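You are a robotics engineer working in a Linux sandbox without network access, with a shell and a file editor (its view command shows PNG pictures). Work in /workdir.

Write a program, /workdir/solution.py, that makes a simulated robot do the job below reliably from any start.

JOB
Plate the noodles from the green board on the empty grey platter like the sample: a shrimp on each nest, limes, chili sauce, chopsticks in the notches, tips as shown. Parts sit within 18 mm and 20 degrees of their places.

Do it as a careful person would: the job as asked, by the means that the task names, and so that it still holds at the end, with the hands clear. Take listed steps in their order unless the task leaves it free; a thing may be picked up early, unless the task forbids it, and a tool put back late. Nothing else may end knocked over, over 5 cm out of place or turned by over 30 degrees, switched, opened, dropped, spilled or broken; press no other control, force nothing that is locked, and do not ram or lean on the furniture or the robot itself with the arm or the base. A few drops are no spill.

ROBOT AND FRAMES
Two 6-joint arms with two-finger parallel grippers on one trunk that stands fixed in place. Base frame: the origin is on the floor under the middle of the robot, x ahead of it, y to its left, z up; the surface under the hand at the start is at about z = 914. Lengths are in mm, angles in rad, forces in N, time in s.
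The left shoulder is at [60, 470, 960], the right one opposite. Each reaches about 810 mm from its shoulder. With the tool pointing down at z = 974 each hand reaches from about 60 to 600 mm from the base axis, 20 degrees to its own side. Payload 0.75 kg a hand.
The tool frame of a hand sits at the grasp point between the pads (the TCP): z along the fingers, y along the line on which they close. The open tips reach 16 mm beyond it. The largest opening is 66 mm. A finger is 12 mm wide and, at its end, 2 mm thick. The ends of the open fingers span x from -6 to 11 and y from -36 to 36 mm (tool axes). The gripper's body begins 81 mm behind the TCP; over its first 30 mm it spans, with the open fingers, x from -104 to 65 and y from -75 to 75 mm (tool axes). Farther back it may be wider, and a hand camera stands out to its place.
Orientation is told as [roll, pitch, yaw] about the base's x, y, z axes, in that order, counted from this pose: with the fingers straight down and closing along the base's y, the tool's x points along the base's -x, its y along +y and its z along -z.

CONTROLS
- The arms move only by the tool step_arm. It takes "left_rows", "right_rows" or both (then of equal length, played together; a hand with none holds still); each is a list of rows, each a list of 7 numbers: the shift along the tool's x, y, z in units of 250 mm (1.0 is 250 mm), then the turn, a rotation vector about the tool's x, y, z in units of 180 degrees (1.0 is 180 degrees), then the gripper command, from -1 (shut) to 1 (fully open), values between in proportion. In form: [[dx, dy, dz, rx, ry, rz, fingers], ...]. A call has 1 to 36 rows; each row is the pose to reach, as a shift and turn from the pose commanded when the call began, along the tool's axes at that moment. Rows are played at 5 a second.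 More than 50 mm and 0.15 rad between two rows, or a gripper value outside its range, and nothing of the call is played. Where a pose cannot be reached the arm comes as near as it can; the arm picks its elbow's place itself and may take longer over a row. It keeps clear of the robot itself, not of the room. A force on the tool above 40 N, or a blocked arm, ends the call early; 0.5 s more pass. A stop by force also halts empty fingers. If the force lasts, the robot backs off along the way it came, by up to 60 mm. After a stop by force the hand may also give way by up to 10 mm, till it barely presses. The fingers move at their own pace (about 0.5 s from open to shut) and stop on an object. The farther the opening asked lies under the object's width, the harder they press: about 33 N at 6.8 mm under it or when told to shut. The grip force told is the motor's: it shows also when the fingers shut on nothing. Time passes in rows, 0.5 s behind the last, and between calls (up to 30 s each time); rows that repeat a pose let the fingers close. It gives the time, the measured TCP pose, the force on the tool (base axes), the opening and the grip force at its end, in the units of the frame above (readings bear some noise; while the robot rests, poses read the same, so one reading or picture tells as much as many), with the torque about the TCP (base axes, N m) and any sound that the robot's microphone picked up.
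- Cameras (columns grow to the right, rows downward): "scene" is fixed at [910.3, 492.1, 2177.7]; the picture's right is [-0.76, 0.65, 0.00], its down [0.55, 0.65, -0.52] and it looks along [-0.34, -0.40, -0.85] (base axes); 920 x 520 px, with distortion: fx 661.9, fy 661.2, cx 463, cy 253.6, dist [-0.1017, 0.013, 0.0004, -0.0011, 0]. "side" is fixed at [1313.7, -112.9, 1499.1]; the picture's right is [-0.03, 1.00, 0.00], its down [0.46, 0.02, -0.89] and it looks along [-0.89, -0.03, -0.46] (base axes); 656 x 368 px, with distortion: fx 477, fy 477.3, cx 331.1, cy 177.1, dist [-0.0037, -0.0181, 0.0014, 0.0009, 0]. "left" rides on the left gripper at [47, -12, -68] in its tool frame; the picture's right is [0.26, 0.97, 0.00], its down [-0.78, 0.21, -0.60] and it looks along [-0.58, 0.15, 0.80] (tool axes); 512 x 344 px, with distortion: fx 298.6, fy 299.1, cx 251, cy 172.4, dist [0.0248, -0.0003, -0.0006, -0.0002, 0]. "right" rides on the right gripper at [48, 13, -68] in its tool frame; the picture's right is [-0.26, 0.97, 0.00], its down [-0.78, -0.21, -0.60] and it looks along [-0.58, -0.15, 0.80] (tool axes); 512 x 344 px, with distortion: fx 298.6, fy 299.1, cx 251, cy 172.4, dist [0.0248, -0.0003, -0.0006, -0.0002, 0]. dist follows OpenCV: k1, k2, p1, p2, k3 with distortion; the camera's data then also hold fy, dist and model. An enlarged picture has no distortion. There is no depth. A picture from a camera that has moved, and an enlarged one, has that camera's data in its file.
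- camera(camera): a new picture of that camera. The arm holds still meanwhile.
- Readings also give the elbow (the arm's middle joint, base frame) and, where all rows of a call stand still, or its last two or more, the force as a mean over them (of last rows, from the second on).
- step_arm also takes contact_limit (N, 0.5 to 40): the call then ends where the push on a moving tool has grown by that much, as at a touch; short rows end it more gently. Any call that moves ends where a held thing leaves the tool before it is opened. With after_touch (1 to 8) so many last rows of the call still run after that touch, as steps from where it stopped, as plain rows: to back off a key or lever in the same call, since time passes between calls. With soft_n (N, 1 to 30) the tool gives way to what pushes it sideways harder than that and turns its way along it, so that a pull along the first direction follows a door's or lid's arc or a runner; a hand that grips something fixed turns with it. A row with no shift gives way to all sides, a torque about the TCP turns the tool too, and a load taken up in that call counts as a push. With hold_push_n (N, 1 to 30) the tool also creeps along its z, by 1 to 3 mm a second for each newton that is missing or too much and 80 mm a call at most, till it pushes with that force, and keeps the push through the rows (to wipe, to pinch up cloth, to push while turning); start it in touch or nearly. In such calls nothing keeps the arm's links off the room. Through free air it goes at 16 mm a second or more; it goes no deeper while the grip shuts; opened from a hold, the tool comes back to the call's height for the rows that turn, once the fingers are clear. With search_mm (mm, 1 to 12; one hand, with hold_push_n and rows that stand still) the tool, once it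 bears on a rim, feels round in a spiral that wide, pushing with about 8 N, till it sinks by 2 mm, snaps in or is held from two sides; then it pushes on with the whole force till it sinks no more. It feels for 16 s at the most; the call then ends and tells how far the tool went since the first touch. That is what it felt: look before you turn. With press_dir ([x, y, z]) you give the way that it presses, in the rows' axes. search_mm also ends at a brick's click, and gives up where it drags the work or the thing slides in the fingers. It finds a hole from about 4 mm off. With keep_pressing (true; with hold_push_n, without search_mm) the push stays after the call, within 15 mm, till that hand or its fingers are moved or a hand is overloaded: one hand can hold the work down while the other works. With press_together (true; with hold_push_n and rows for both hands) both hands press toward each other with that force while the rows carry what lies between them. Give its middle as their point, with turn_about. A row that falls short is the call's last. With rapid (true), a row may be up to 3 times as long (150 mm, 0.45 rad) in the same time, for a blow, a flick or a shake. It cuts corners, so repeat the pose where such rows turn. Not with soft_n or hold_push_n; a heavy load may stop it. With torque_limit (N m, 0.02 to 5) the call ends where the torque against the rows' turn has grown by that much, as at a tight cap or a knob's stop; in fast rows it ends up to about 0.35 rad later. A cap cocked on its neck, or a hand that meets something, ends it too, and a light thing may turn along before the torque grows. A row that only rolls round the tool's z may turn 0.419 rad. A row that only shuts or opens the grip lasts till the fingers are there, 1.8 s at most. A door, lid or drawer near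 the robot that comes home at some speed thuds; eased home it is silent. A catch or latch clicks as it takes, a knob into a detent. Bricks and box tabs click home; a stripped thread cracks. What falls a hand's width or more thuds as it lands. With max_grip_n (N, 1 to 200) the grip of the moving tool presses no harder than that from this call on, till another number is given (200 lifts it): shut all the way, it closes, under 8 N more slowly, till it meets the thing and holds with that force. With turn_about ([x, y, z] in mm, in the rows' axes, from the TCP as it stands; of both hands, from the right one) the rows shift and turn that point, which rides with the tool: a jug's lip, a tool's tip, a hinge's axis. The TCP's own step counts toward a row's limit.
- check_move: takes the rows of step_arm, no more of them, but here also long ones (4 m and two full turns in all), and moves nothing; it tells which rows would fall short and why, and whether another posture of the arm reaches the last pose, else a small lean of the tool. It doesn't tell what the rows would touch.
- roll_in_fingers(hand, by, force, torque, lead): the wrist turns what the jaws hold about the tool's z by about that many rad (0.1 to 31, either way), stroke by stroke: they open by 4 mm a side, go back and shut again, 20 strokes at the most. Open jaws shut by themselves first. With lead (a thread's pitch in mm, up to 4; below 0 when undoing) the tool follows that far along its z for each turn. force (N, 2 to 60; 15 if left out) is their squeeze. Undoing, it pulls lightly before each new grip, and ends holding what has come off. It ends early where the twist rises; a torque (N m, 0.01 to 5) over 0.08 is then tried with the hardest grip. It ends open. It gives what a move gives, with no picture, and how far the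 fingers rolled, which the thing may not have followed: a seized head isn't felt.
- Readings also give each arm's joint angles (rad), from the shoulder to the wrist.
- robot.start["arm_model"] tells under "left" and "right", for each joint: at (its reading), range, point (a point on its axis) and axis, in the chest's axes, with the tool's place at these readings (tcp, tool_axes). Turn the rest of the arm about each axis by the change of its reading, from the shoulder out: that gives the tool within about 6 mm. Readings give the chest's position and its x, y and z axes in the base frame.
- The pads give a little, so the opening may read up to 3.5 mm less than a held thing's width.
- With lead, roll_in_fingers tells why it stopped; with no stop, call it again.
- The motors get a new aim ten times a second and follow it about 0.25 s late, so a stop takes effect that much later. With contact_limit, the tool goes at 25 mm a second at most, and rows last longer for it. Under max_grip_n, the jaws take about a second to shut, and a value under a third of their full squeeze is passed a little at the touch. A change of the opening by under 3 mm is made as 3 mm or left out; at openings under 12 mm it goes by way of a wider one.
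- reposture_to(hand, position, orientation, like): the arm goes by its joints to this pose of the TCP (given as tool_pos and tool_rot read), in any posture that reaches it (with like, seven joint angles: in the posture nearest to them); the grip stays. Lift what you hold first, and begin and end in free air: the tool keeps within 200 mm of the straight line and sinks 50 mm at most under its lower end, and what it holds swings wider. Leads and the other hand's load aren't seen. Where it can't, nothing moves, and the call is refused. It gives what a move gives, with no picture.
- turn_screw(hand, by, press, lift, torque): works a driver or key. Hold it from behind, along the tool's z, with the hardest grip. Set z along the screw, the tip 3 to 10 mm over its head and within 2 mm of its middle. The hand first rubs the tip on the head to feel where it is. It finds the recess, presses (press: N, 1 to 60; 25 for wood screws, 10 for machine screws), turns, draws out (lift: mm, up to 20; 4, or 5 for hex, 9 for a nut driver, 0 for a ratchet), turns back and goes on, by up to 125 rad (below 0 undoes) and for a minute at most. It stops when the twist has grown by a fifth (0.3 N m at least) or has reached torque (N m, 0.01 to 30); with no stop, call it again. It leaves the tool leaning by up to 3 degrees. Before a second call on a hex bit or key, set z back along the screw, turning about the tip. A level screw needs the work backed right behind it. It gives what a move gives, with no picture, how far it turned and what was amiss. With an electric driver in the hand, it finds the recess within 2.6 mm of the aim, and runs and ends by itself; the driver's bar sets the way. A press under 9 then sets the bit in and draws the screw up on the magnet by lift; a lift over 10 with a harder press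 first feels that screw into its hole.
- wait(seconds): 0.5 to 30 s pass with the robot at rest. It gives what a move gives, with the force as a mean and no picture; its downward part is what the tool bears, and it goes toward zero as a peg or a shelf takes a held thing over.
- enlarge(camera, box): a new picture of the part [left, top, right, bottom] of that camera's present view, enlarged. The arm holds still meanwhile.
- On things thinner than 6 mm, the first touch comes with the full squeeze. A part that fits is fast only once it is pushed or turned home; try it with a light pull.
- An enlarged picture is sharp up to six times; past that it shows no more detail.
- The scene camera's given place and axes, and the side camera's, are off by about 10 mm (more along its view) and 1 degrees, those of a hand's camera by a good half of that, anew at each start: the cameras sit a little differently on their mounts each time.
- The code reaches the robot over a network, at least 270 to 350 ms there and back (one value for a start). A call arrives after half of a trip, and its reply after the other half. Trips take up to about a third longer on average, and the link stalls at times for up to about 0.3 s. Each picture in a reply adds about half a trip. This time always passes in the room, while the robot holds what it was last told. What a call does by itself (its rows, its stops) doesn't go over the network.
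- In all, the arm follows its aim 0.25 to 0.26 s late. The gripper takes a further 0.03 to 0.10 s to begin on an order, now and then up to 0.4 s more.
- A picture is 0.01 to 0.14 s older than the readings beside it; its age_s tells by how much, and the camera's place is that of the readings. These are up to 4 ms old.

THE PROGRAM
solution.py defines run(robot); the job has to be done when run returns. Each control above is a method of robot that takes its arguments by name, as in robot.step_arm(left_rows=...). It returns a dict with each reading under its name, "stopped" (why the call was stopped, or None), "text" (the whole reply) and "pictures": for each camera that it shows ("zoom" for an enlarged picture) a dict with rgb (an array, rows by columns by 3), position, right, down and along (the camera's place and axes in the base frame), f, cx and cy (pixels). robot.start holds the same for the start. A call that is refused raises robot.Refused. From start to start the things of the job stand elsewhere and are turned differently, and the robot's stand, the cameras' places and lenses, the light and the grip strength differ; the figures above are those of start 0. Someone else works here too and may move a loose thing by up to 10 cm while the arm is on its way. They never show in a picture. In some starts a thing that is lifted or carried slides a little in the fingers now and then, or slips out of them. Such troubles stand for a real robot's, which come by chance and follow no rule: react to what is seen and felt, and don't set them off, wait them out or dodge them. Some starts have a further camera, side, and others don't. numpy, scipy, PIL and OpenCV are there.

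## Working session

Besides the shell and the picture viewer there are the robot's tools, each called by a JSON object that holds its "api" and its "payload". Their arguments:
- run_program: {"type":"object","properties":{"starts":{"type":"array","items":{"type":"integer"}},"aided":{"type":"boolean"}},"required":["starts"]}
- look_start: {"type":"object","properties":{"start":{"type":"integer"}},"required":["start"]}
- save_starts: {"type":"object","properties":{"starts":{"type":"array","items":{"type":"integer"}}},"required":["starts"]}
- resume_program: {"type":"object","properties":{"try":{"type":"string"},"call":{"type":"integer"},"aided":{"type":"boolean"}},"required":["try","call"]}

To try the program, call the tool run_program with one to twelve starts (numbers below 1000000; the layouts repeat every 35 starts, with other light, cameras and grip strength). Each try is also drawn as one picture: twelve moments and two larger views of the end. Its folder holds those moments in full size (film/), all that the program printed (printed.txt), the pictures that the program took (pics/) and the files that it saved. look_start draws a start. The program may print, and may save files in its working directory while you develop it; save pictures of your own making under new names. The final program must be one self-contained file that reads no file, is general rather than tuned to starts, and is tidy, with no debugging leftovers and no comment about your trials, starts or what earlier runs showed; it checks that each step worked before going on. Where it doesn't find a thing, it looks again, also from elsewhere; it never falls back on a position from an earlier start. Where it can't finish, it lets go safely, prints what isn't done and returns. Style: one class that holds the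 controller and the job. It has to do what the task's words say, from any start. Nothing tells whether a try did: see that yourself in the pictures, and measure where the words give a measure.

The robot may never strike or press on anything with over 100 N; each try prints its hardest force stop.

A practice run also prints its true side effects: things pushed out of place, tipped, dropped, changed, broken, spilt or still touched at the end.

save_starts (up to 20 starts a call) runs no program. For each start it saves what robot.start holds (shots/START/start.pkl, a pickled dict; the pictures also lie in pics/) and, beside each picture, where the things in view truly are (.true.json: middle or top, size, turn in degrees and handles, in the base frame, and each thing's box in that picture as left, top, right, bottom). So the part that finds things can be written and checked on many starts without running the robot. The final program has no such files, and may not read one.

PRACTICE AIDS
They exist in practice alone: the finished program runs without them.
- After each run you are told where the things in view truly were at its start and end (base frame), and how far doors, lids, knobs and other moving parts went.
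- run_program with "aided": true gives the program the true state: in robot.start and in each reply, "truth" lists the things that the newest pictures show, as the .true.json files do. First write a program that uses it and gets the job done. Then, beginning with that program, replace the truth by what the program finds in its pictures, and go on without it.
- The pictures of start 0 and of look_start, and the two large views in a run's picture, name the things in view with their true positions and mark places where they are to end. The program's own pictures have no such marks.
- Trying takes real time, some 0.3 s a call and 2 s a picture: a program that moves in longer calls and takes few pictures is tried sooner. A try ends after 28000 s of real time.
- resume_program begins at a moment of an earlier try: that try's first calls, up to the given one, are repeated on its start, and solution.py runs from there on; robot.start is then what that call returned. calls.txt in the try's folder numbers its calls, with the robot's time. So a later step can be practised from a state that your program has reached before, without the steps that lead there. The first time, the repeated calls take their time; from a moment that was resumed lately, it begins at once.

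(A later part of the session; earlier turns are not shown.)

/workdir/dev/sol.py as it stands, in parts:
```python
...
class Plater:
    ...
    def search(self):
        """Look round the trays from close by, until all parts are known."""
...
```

```bash
cd /workdir; md5sum solution.py runs/049_start874/solution.py; cat > /tmp/e49.txt <<'E'
846 oblong platter middle [521.0, -97.0, 923.0], turned -166.0 degrees; noodle nest middle [571.0, -121.0, 935.0], turned -155.0 degrees; noodle nest middle [634.0, -110.0, 935.0], turned -143.0 degrees; noodle nest middle [499.0, -139.0, 935.0], turned 43.0 degrees; jumbo shrimp middle [500.0, -142.0, 957.0], turned -139.0 degrees; jumbo shrimp middle [634.0, -106.0, 957.0], turned -140.0 degrees; jumbo shrimp middle [572.0, -121.0, 957.0], turned -140.0 degrees; lime wedge middle [547.0, -48.0, 930.0], turned -165.0 degrees; lime wedge middle [612.0, -33.0, 930.0], turned -172.0 degrees; chili sauce dish middle [472.0, -68.0, 931.0], turned 26.0 degrees; red chopstick middle [392.0, -127.0, 931.0], turned -165.0 degrees; red chopstick middle [417.0, -120.0, 931.0], turned -165.0 degrees
850 oblong platter middle [454.0, -139.0, 923.0], turned -6.0 degrees; noodle nest middle [414.0, -99.0, 935.0], turned -30.0 degrees; noodle nest middle [489.0, -103.0, 935.0], turned -132.0 degrees; noodle nest middle [348.0, -93.0, 935.0], turned -115.0 degrees; jumbo shrimp middle [350.0, -93.0, 957.0], turned 12.0 degrees; jumbo shrimp middle [416.0, -101.0, 957.0], turned 17.0 degrees; jumbo shrimp middle [490.0, -108.0, 957.0], turned 18.0 degrees; lime wedge middle [410.0, -177.0, 930.0], turned -4.0 degrees; lime wedge middle [340.0, -171.0, 930.0], turned -3.0 degrees; chili sauce dish middle [490.0, -184.0, 931.0], turned 108.0 degrees;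 red chopstick middle [561.0, -149.0, 931.0], turned -5.0 degrees; red chopstick middle [588.0, -153.0, 931.0], turned -6.0 degrees
856 oblong platter middle [526.0, -71.0, 923.0], turned -165.0 degrees; noodle nest middle [504.0, -114.0, 935.0], turned 60.0 degrees; noodle nest middle [638.0, -82.0, 935.0], turned -132.0 degrees; noodle nest middle [574.0, -96.0, 935.0], turned -12.0 degrees; jumbo shrimp middle [638.0, -80.0, 957.0], turned -134.0 degrees; jumbo shrimp middle [574.0, -95.0, 957.0], turned -141.0 degrees; jumbo shrimp middle [505.0, -113.0, 957.0], turned -145.0 degrees; lime wedge middle [617.0, 2.0, 930.0], turned -158.0 degrees; lime wedge middle [548.0, -24.0, 930.0], turned -164.0 degrees; chili sauce dish middle [477.0, -43.0, 931.0], turned -163.0 degrees; red chopstick middle [420.0, -97.0, 931.0], turned -165.0 degrees; red chopstick middle [395.0, -105.0, 931.0], turned -165.0 degrees
860 oblong platter middle [501.0, -120.0, 923.0], turned -3.0 degrees; noodle nest middle [457.0, -82.0, 935.0], turned 9.0 degrees; noodle nest middle [534.0, -86.0, 935.0], turned 60.0 degrees; noodle nest middle [385.0, -81.0, 935.0], turned -100.0 degrees; jumbo shrimp middle [390.0, -76.0, 957.0], turned 19.0 degrees; jumbo shrimp middle [458.0, -82.0, 957.0], turned 14.0 degrees; jumbo shrimp middle [535.0, -83.0, 957.0], turned 23.0 degrees; lime wedge middle [388.0, -156.0, 930.0], turned -3.0 degrees; lime wedge middle [460.0, -160.0, 930.0], turned -2.0 degrees; chili sauce dish middle [539.0, -163.0, 931.0], turned -52.0 degrees; red chopstick middle [636.0, -130.0, 931.0], turned -3.0 degrees; red chopstick middle [608.0, -127.0, 931.0], turned -2.0 degrees
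866 oblong platter middle [502.0, -53.0, 923.0], turned -164.0 degrees; noodle nest middle [551.0, -74.0, 935.0], turned -148.0 degrees; noodle nest middle [618.0, -59.0, 935.0], turned -138.0 degrees; noodle nest middle [481.0, -95.0, 935.0], turned -58.0 degrees; jumbo shrimp middle [481.0, -96.0, 957.0], turned -143.0 degrees; jumbo shrimp middle [554.0, -72.0, 957.0], turned -136.0 degrees; jumbo shrimp middle [616.0, -61.0, 957.0], turned -138.0 degrees; lime wedge middle [591.0, 25.0, 930.0], turned -164.0 degrees; lime wedge middle [526.0, -5.0, 930.0], turned -157.0 degrees; chili sauce dish middle [452.0, -24.0, 931.0], turned 118.0 degrees; red chopstick middle [374.0, -91.0, 931.0], turned -163.0 degrees; red chopstick middle [399.0, -82.0, 931.0], turned -163.0 degrees
874 oblong platter middle [469.0, -169.0, 923.0], turned 16.0 degrees; noodle nest middle [417.0, -146.0, 935.0], turned -49.0 degrees; noodle nest middle [488.0, -126.0, 935.0], turned -131.0 degrees; noodle nest middle [347.0, -165.0, 935.0], turned -13.0 degrees; jumbo shrimp middle [489.0, -126.0, 957.0], turned 39.0 degrees; jumbo shrimp middle [419.0, -145.0, 957.0], turned 38.0 degrees; jumbo shrimp middle [350.0, -165.0, 957.0], turned 38.0 degrees; lime wedge middle [442.0, -219.0, 930.0], turned 17.0 degrees; lime wedge middle [373.0, -239.0, 930.0], turned 17.0 degrees; chili sauce dish middle [518.0, -198.0, 931.0], turned 50.0 degrees; red chopstick middle [573.0, -139.0, 931.0], turned 16.0 degrees; red chopstick middle [598.0, -131.0, 931.0], turned 16.0 degrees
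E
cd dev; python chk.py -t /tmp/e49.txt; ls ../runs/049_start874/pics | tail -4; ls ../runs/049_start874/pics | wc -l; awk '{ $1="";$2="";$3=""; print}' ../runs/04[89]_*/calls.txt | sort | uniq -c; cat ../runs/049_start874/printed.txt
```

```text
1b6030789f48f0db489456ef158d5a9b  solution.py
1b6030789f48f0db489456ef158d5a9b  runs/049_start874/solution.py
846 OK  nest 11mm, shrimp 9mm/7deg, wedge 9mm/6deg, dish 1mm, chopstick 2mm/1deg
850 OK  nest 6mm, shrimp 8mm/4deg, wedge 3mm/3deg, dish 1mm, chopstick 5mm/1deg
856 OK  nest 11mm, shrimp 10mm/11deg, wedge 8mm/7deg, dish 1mm, chopstick 3mm/0deg
860 OK  nest 3mm, shrimp 3mm/6deg, wedge 2mm/1deg, dish 0mm, chopstick 2mm/1deg
866 OK  nest 7mm, shrimp 9mm/8deg, wedge 10mm/7deg, dish 1mm, chopstick 5mm/1deg
874 OK  nest 2mm, shrimp 3mm/3deg, wedge 1mm/1deg, dish 1mm, chopstick 4mm/0deg
563_zoom.json
563_zoom.png
564_zoom.json
564_zoom.png
302
    932    camera
    566    enlarge
   3878    step_arm
All parts are plated.
```

```bash
cd /workdir; python - <<'E'
import glob,re
for d in sorted(glob.glob('runs/04[89]_*')):
    L=[l.split() for l in open(d+'/calls.txt')]
    s=''.join({'step_arm':'s','camera':'c','enlarge':'E'}[l[3]] for l in L)
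    rounds=[(m.start()+1,m.group()) for m in re.finditer(r's[sc]*',s)][2:]
    odd=[(n,r) for n,r in rounds if not re.search(r'cs{1,3}$',r)]
    print(d[5:],len(rounds),'rounds; odd:',odd)
E
ls runs/049_start874/pics | grep png | sed -n 18,36p | tr '\n' ' '
```

```text
048_start801 23 rounds; odd: [(320, 'scsssssss'), (331, 'scsscsssssssss')]
048_start808 21 rounds; odd: [(251, 'scsssssss')]
048_start812 18 rounds; odd: [(141, 'scssssssss'), (153, 'sscssssssss'), (166, 'scssssssss'), (257, 'sscssssssssssss')]
048_start819 19 rounds; odd: []
048_start825 24 rounds; odd: [(218, 'scsssssssss'), (331, 'scssssssssss')]
048_start833 25 rounds; odd: [(256, 'sscssssssssss'), (271, 'scsssssssssssssssss'), (319, 'scsssssssssssss'), (336, 'scsscssssssssssssss')]
049_start846 20 rounds; odd: []
049_start850 16 rounds; odd: []
049_start856 19 rounds; odd: []
049_start860 20 rounds; odd: []
049_start866 19 rounds; odd: [(192, 'scsssssssc'), (297, 'scsssssssss')]
049_start874 26 rounds; odd: [(119, 'scssssssssc'), (314, 'scsssssss')]
041_right.png 044_right.png 046_right.png 049_right.png 052_zoom.png 053_zoom.png 055_zoom.png 057_zoom.png 060_left.png 066_left.png 075_left.png 082_left.png 085_zoom.png 086_zoom.png 089_right.png 098_right.png 103_right.png 106_zoom.png 107_zoom.png 
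```

View /workdir/runs/049_start874/pics/563_zoom.png

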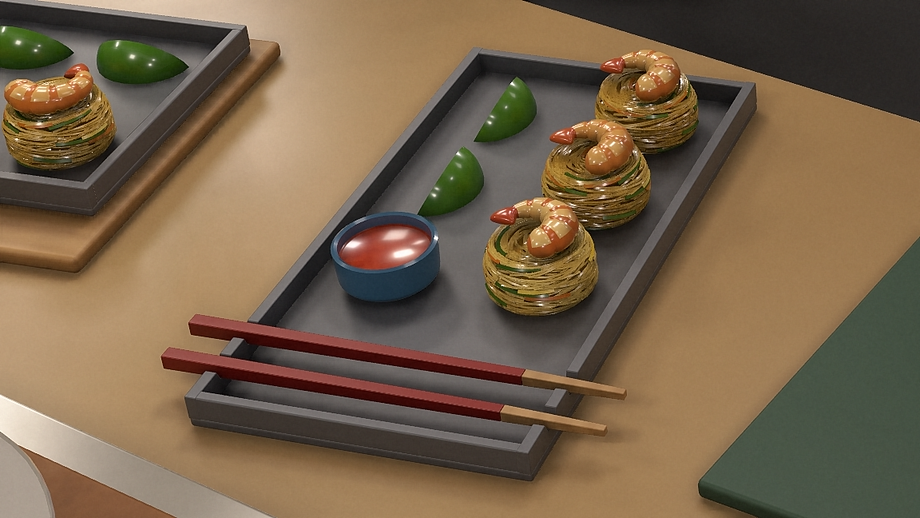

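```bash
cd /workdir; python - <<'E'
import glob,re,cv2,numpy as np
rows=[]
for d in sorted(glob.glob('runs/04[89]_*')):
    L=[l.split() for l in open(d+'/calls.txt')]
    s=''.join({'step_arm':'s','camera':'c','enlarge':'E'}[l[3]] for l in L)
    P=sorted(p for p in glob.glob(d+'/pics/*.png') if not p.split('/')[-1].startswith('000'))
    idx=[i for i,c in enumerate(s) if c!='s']
    assert len(P)==len(idx),(d,len(P),len(idx))
    pic=dict(zip(idx,P))
    for m in list(re.finditer(r's[sc]*',s))[2:]:
        if re.search(r'cs{1,3}$',m.group()): continue
        a,b=m.start(),m.end()
        hand=[i for i in range(a,b) if s[i]=='c' and 'scene' not in pic[i]][-1]
        bef=[i for i in idx if i<a and s[i]=='E'][-2:]; aft=[i for i in idx if i>=b and s[i]=='E'][:2]
        ims=[cv2.resize(cv2.imread(pic[i]),(300,170),interpolation=cv2.INTER_AREA) for i in [hand]+bef+aft]
        cv2.putText(ims[0],f'{d[-3:]} @{a+1} {m.group()}',(3,14),0,.45,(0,255,0),1)
        rows.append(np.hstack(ims))
print(len(rows))
for k in range(0,len(rows),6): cv2.imwrite(f'/tmp/odd{k//6}.png',np.vstack(rows[k:k+6]))
E
```

```text
17
```

View /tmp/odd0.png

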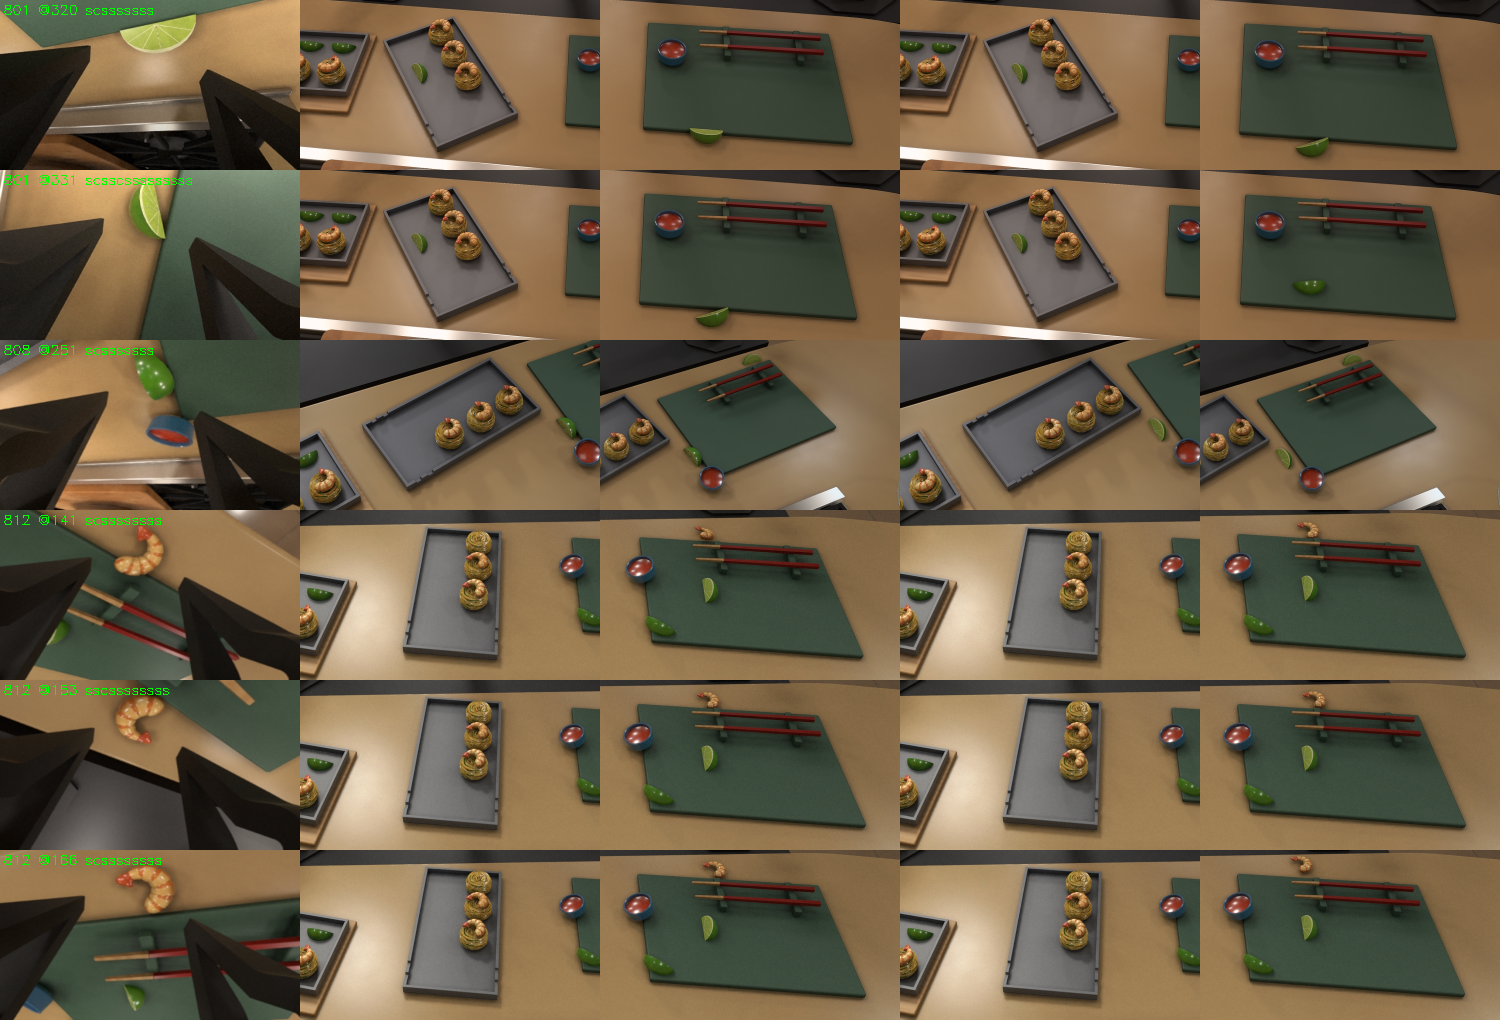

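View /tmp/odd1.png

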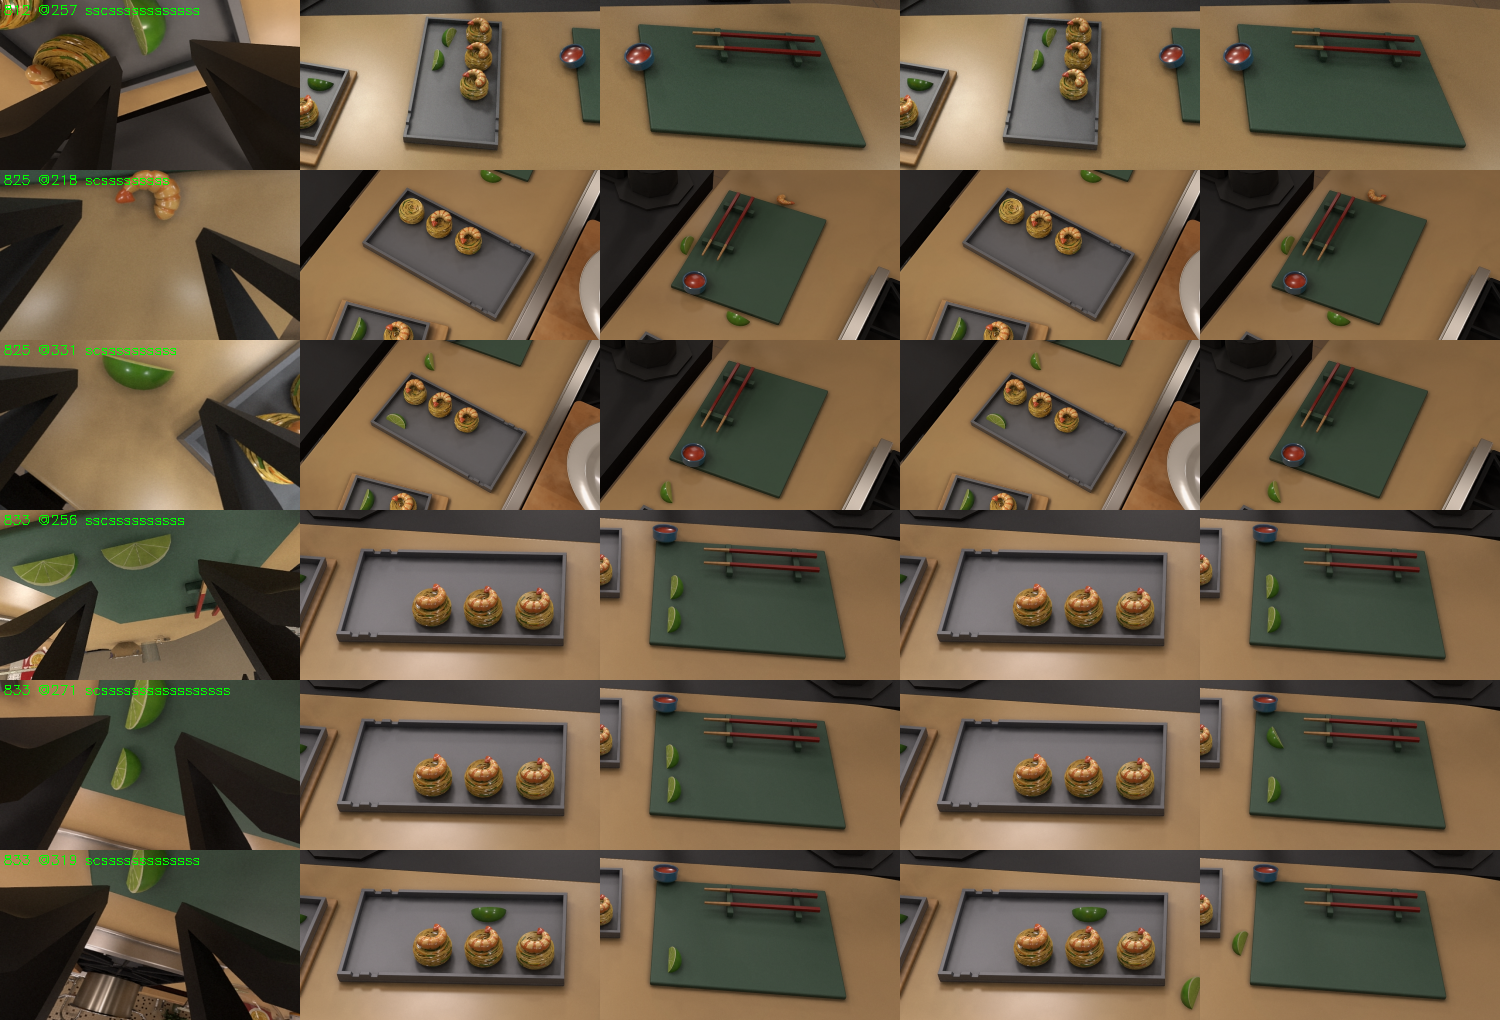

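View /tmp/odd2.png

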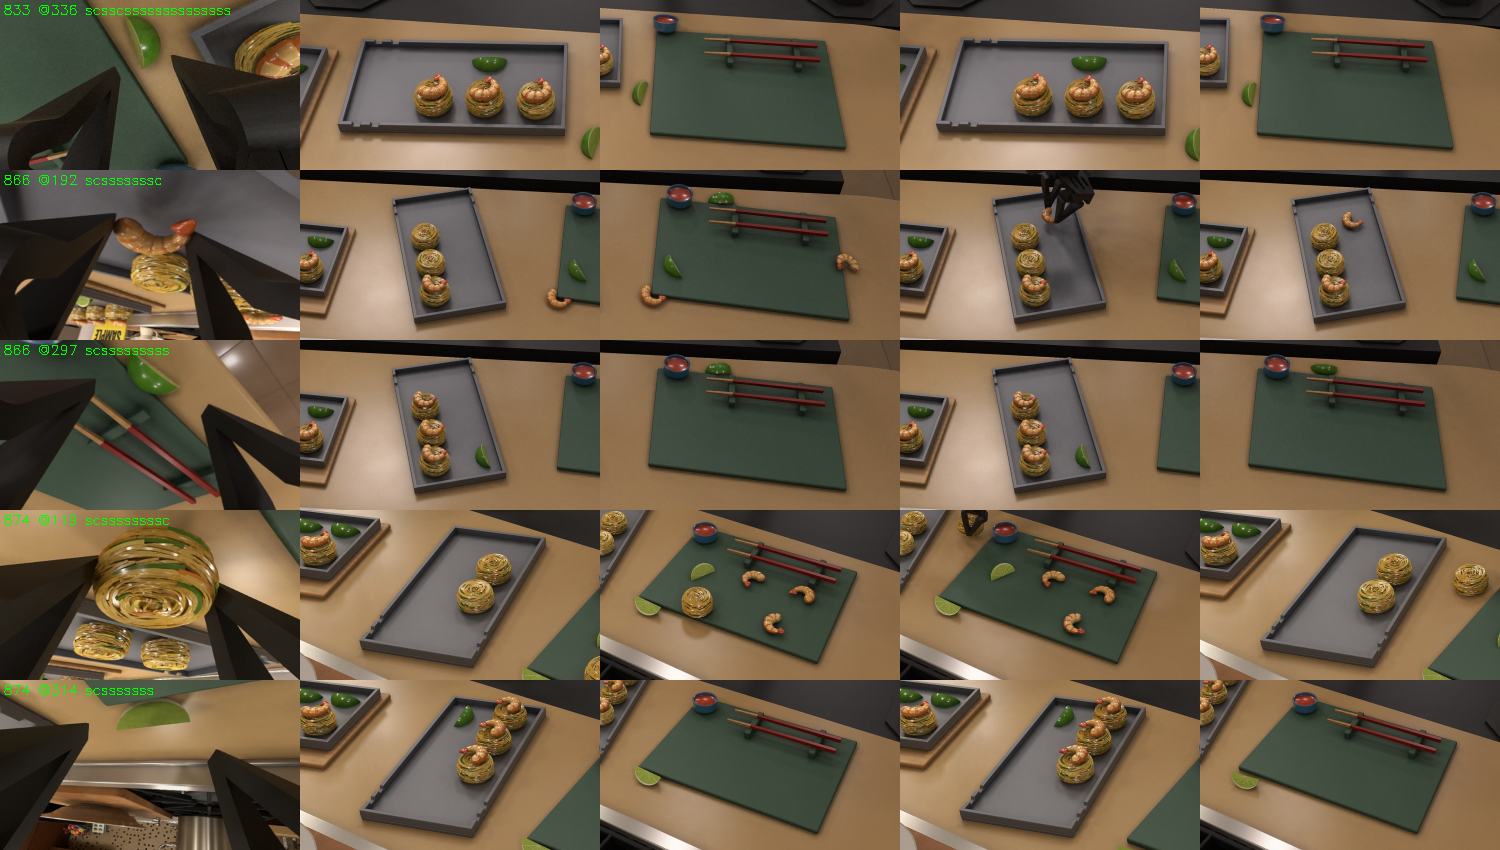

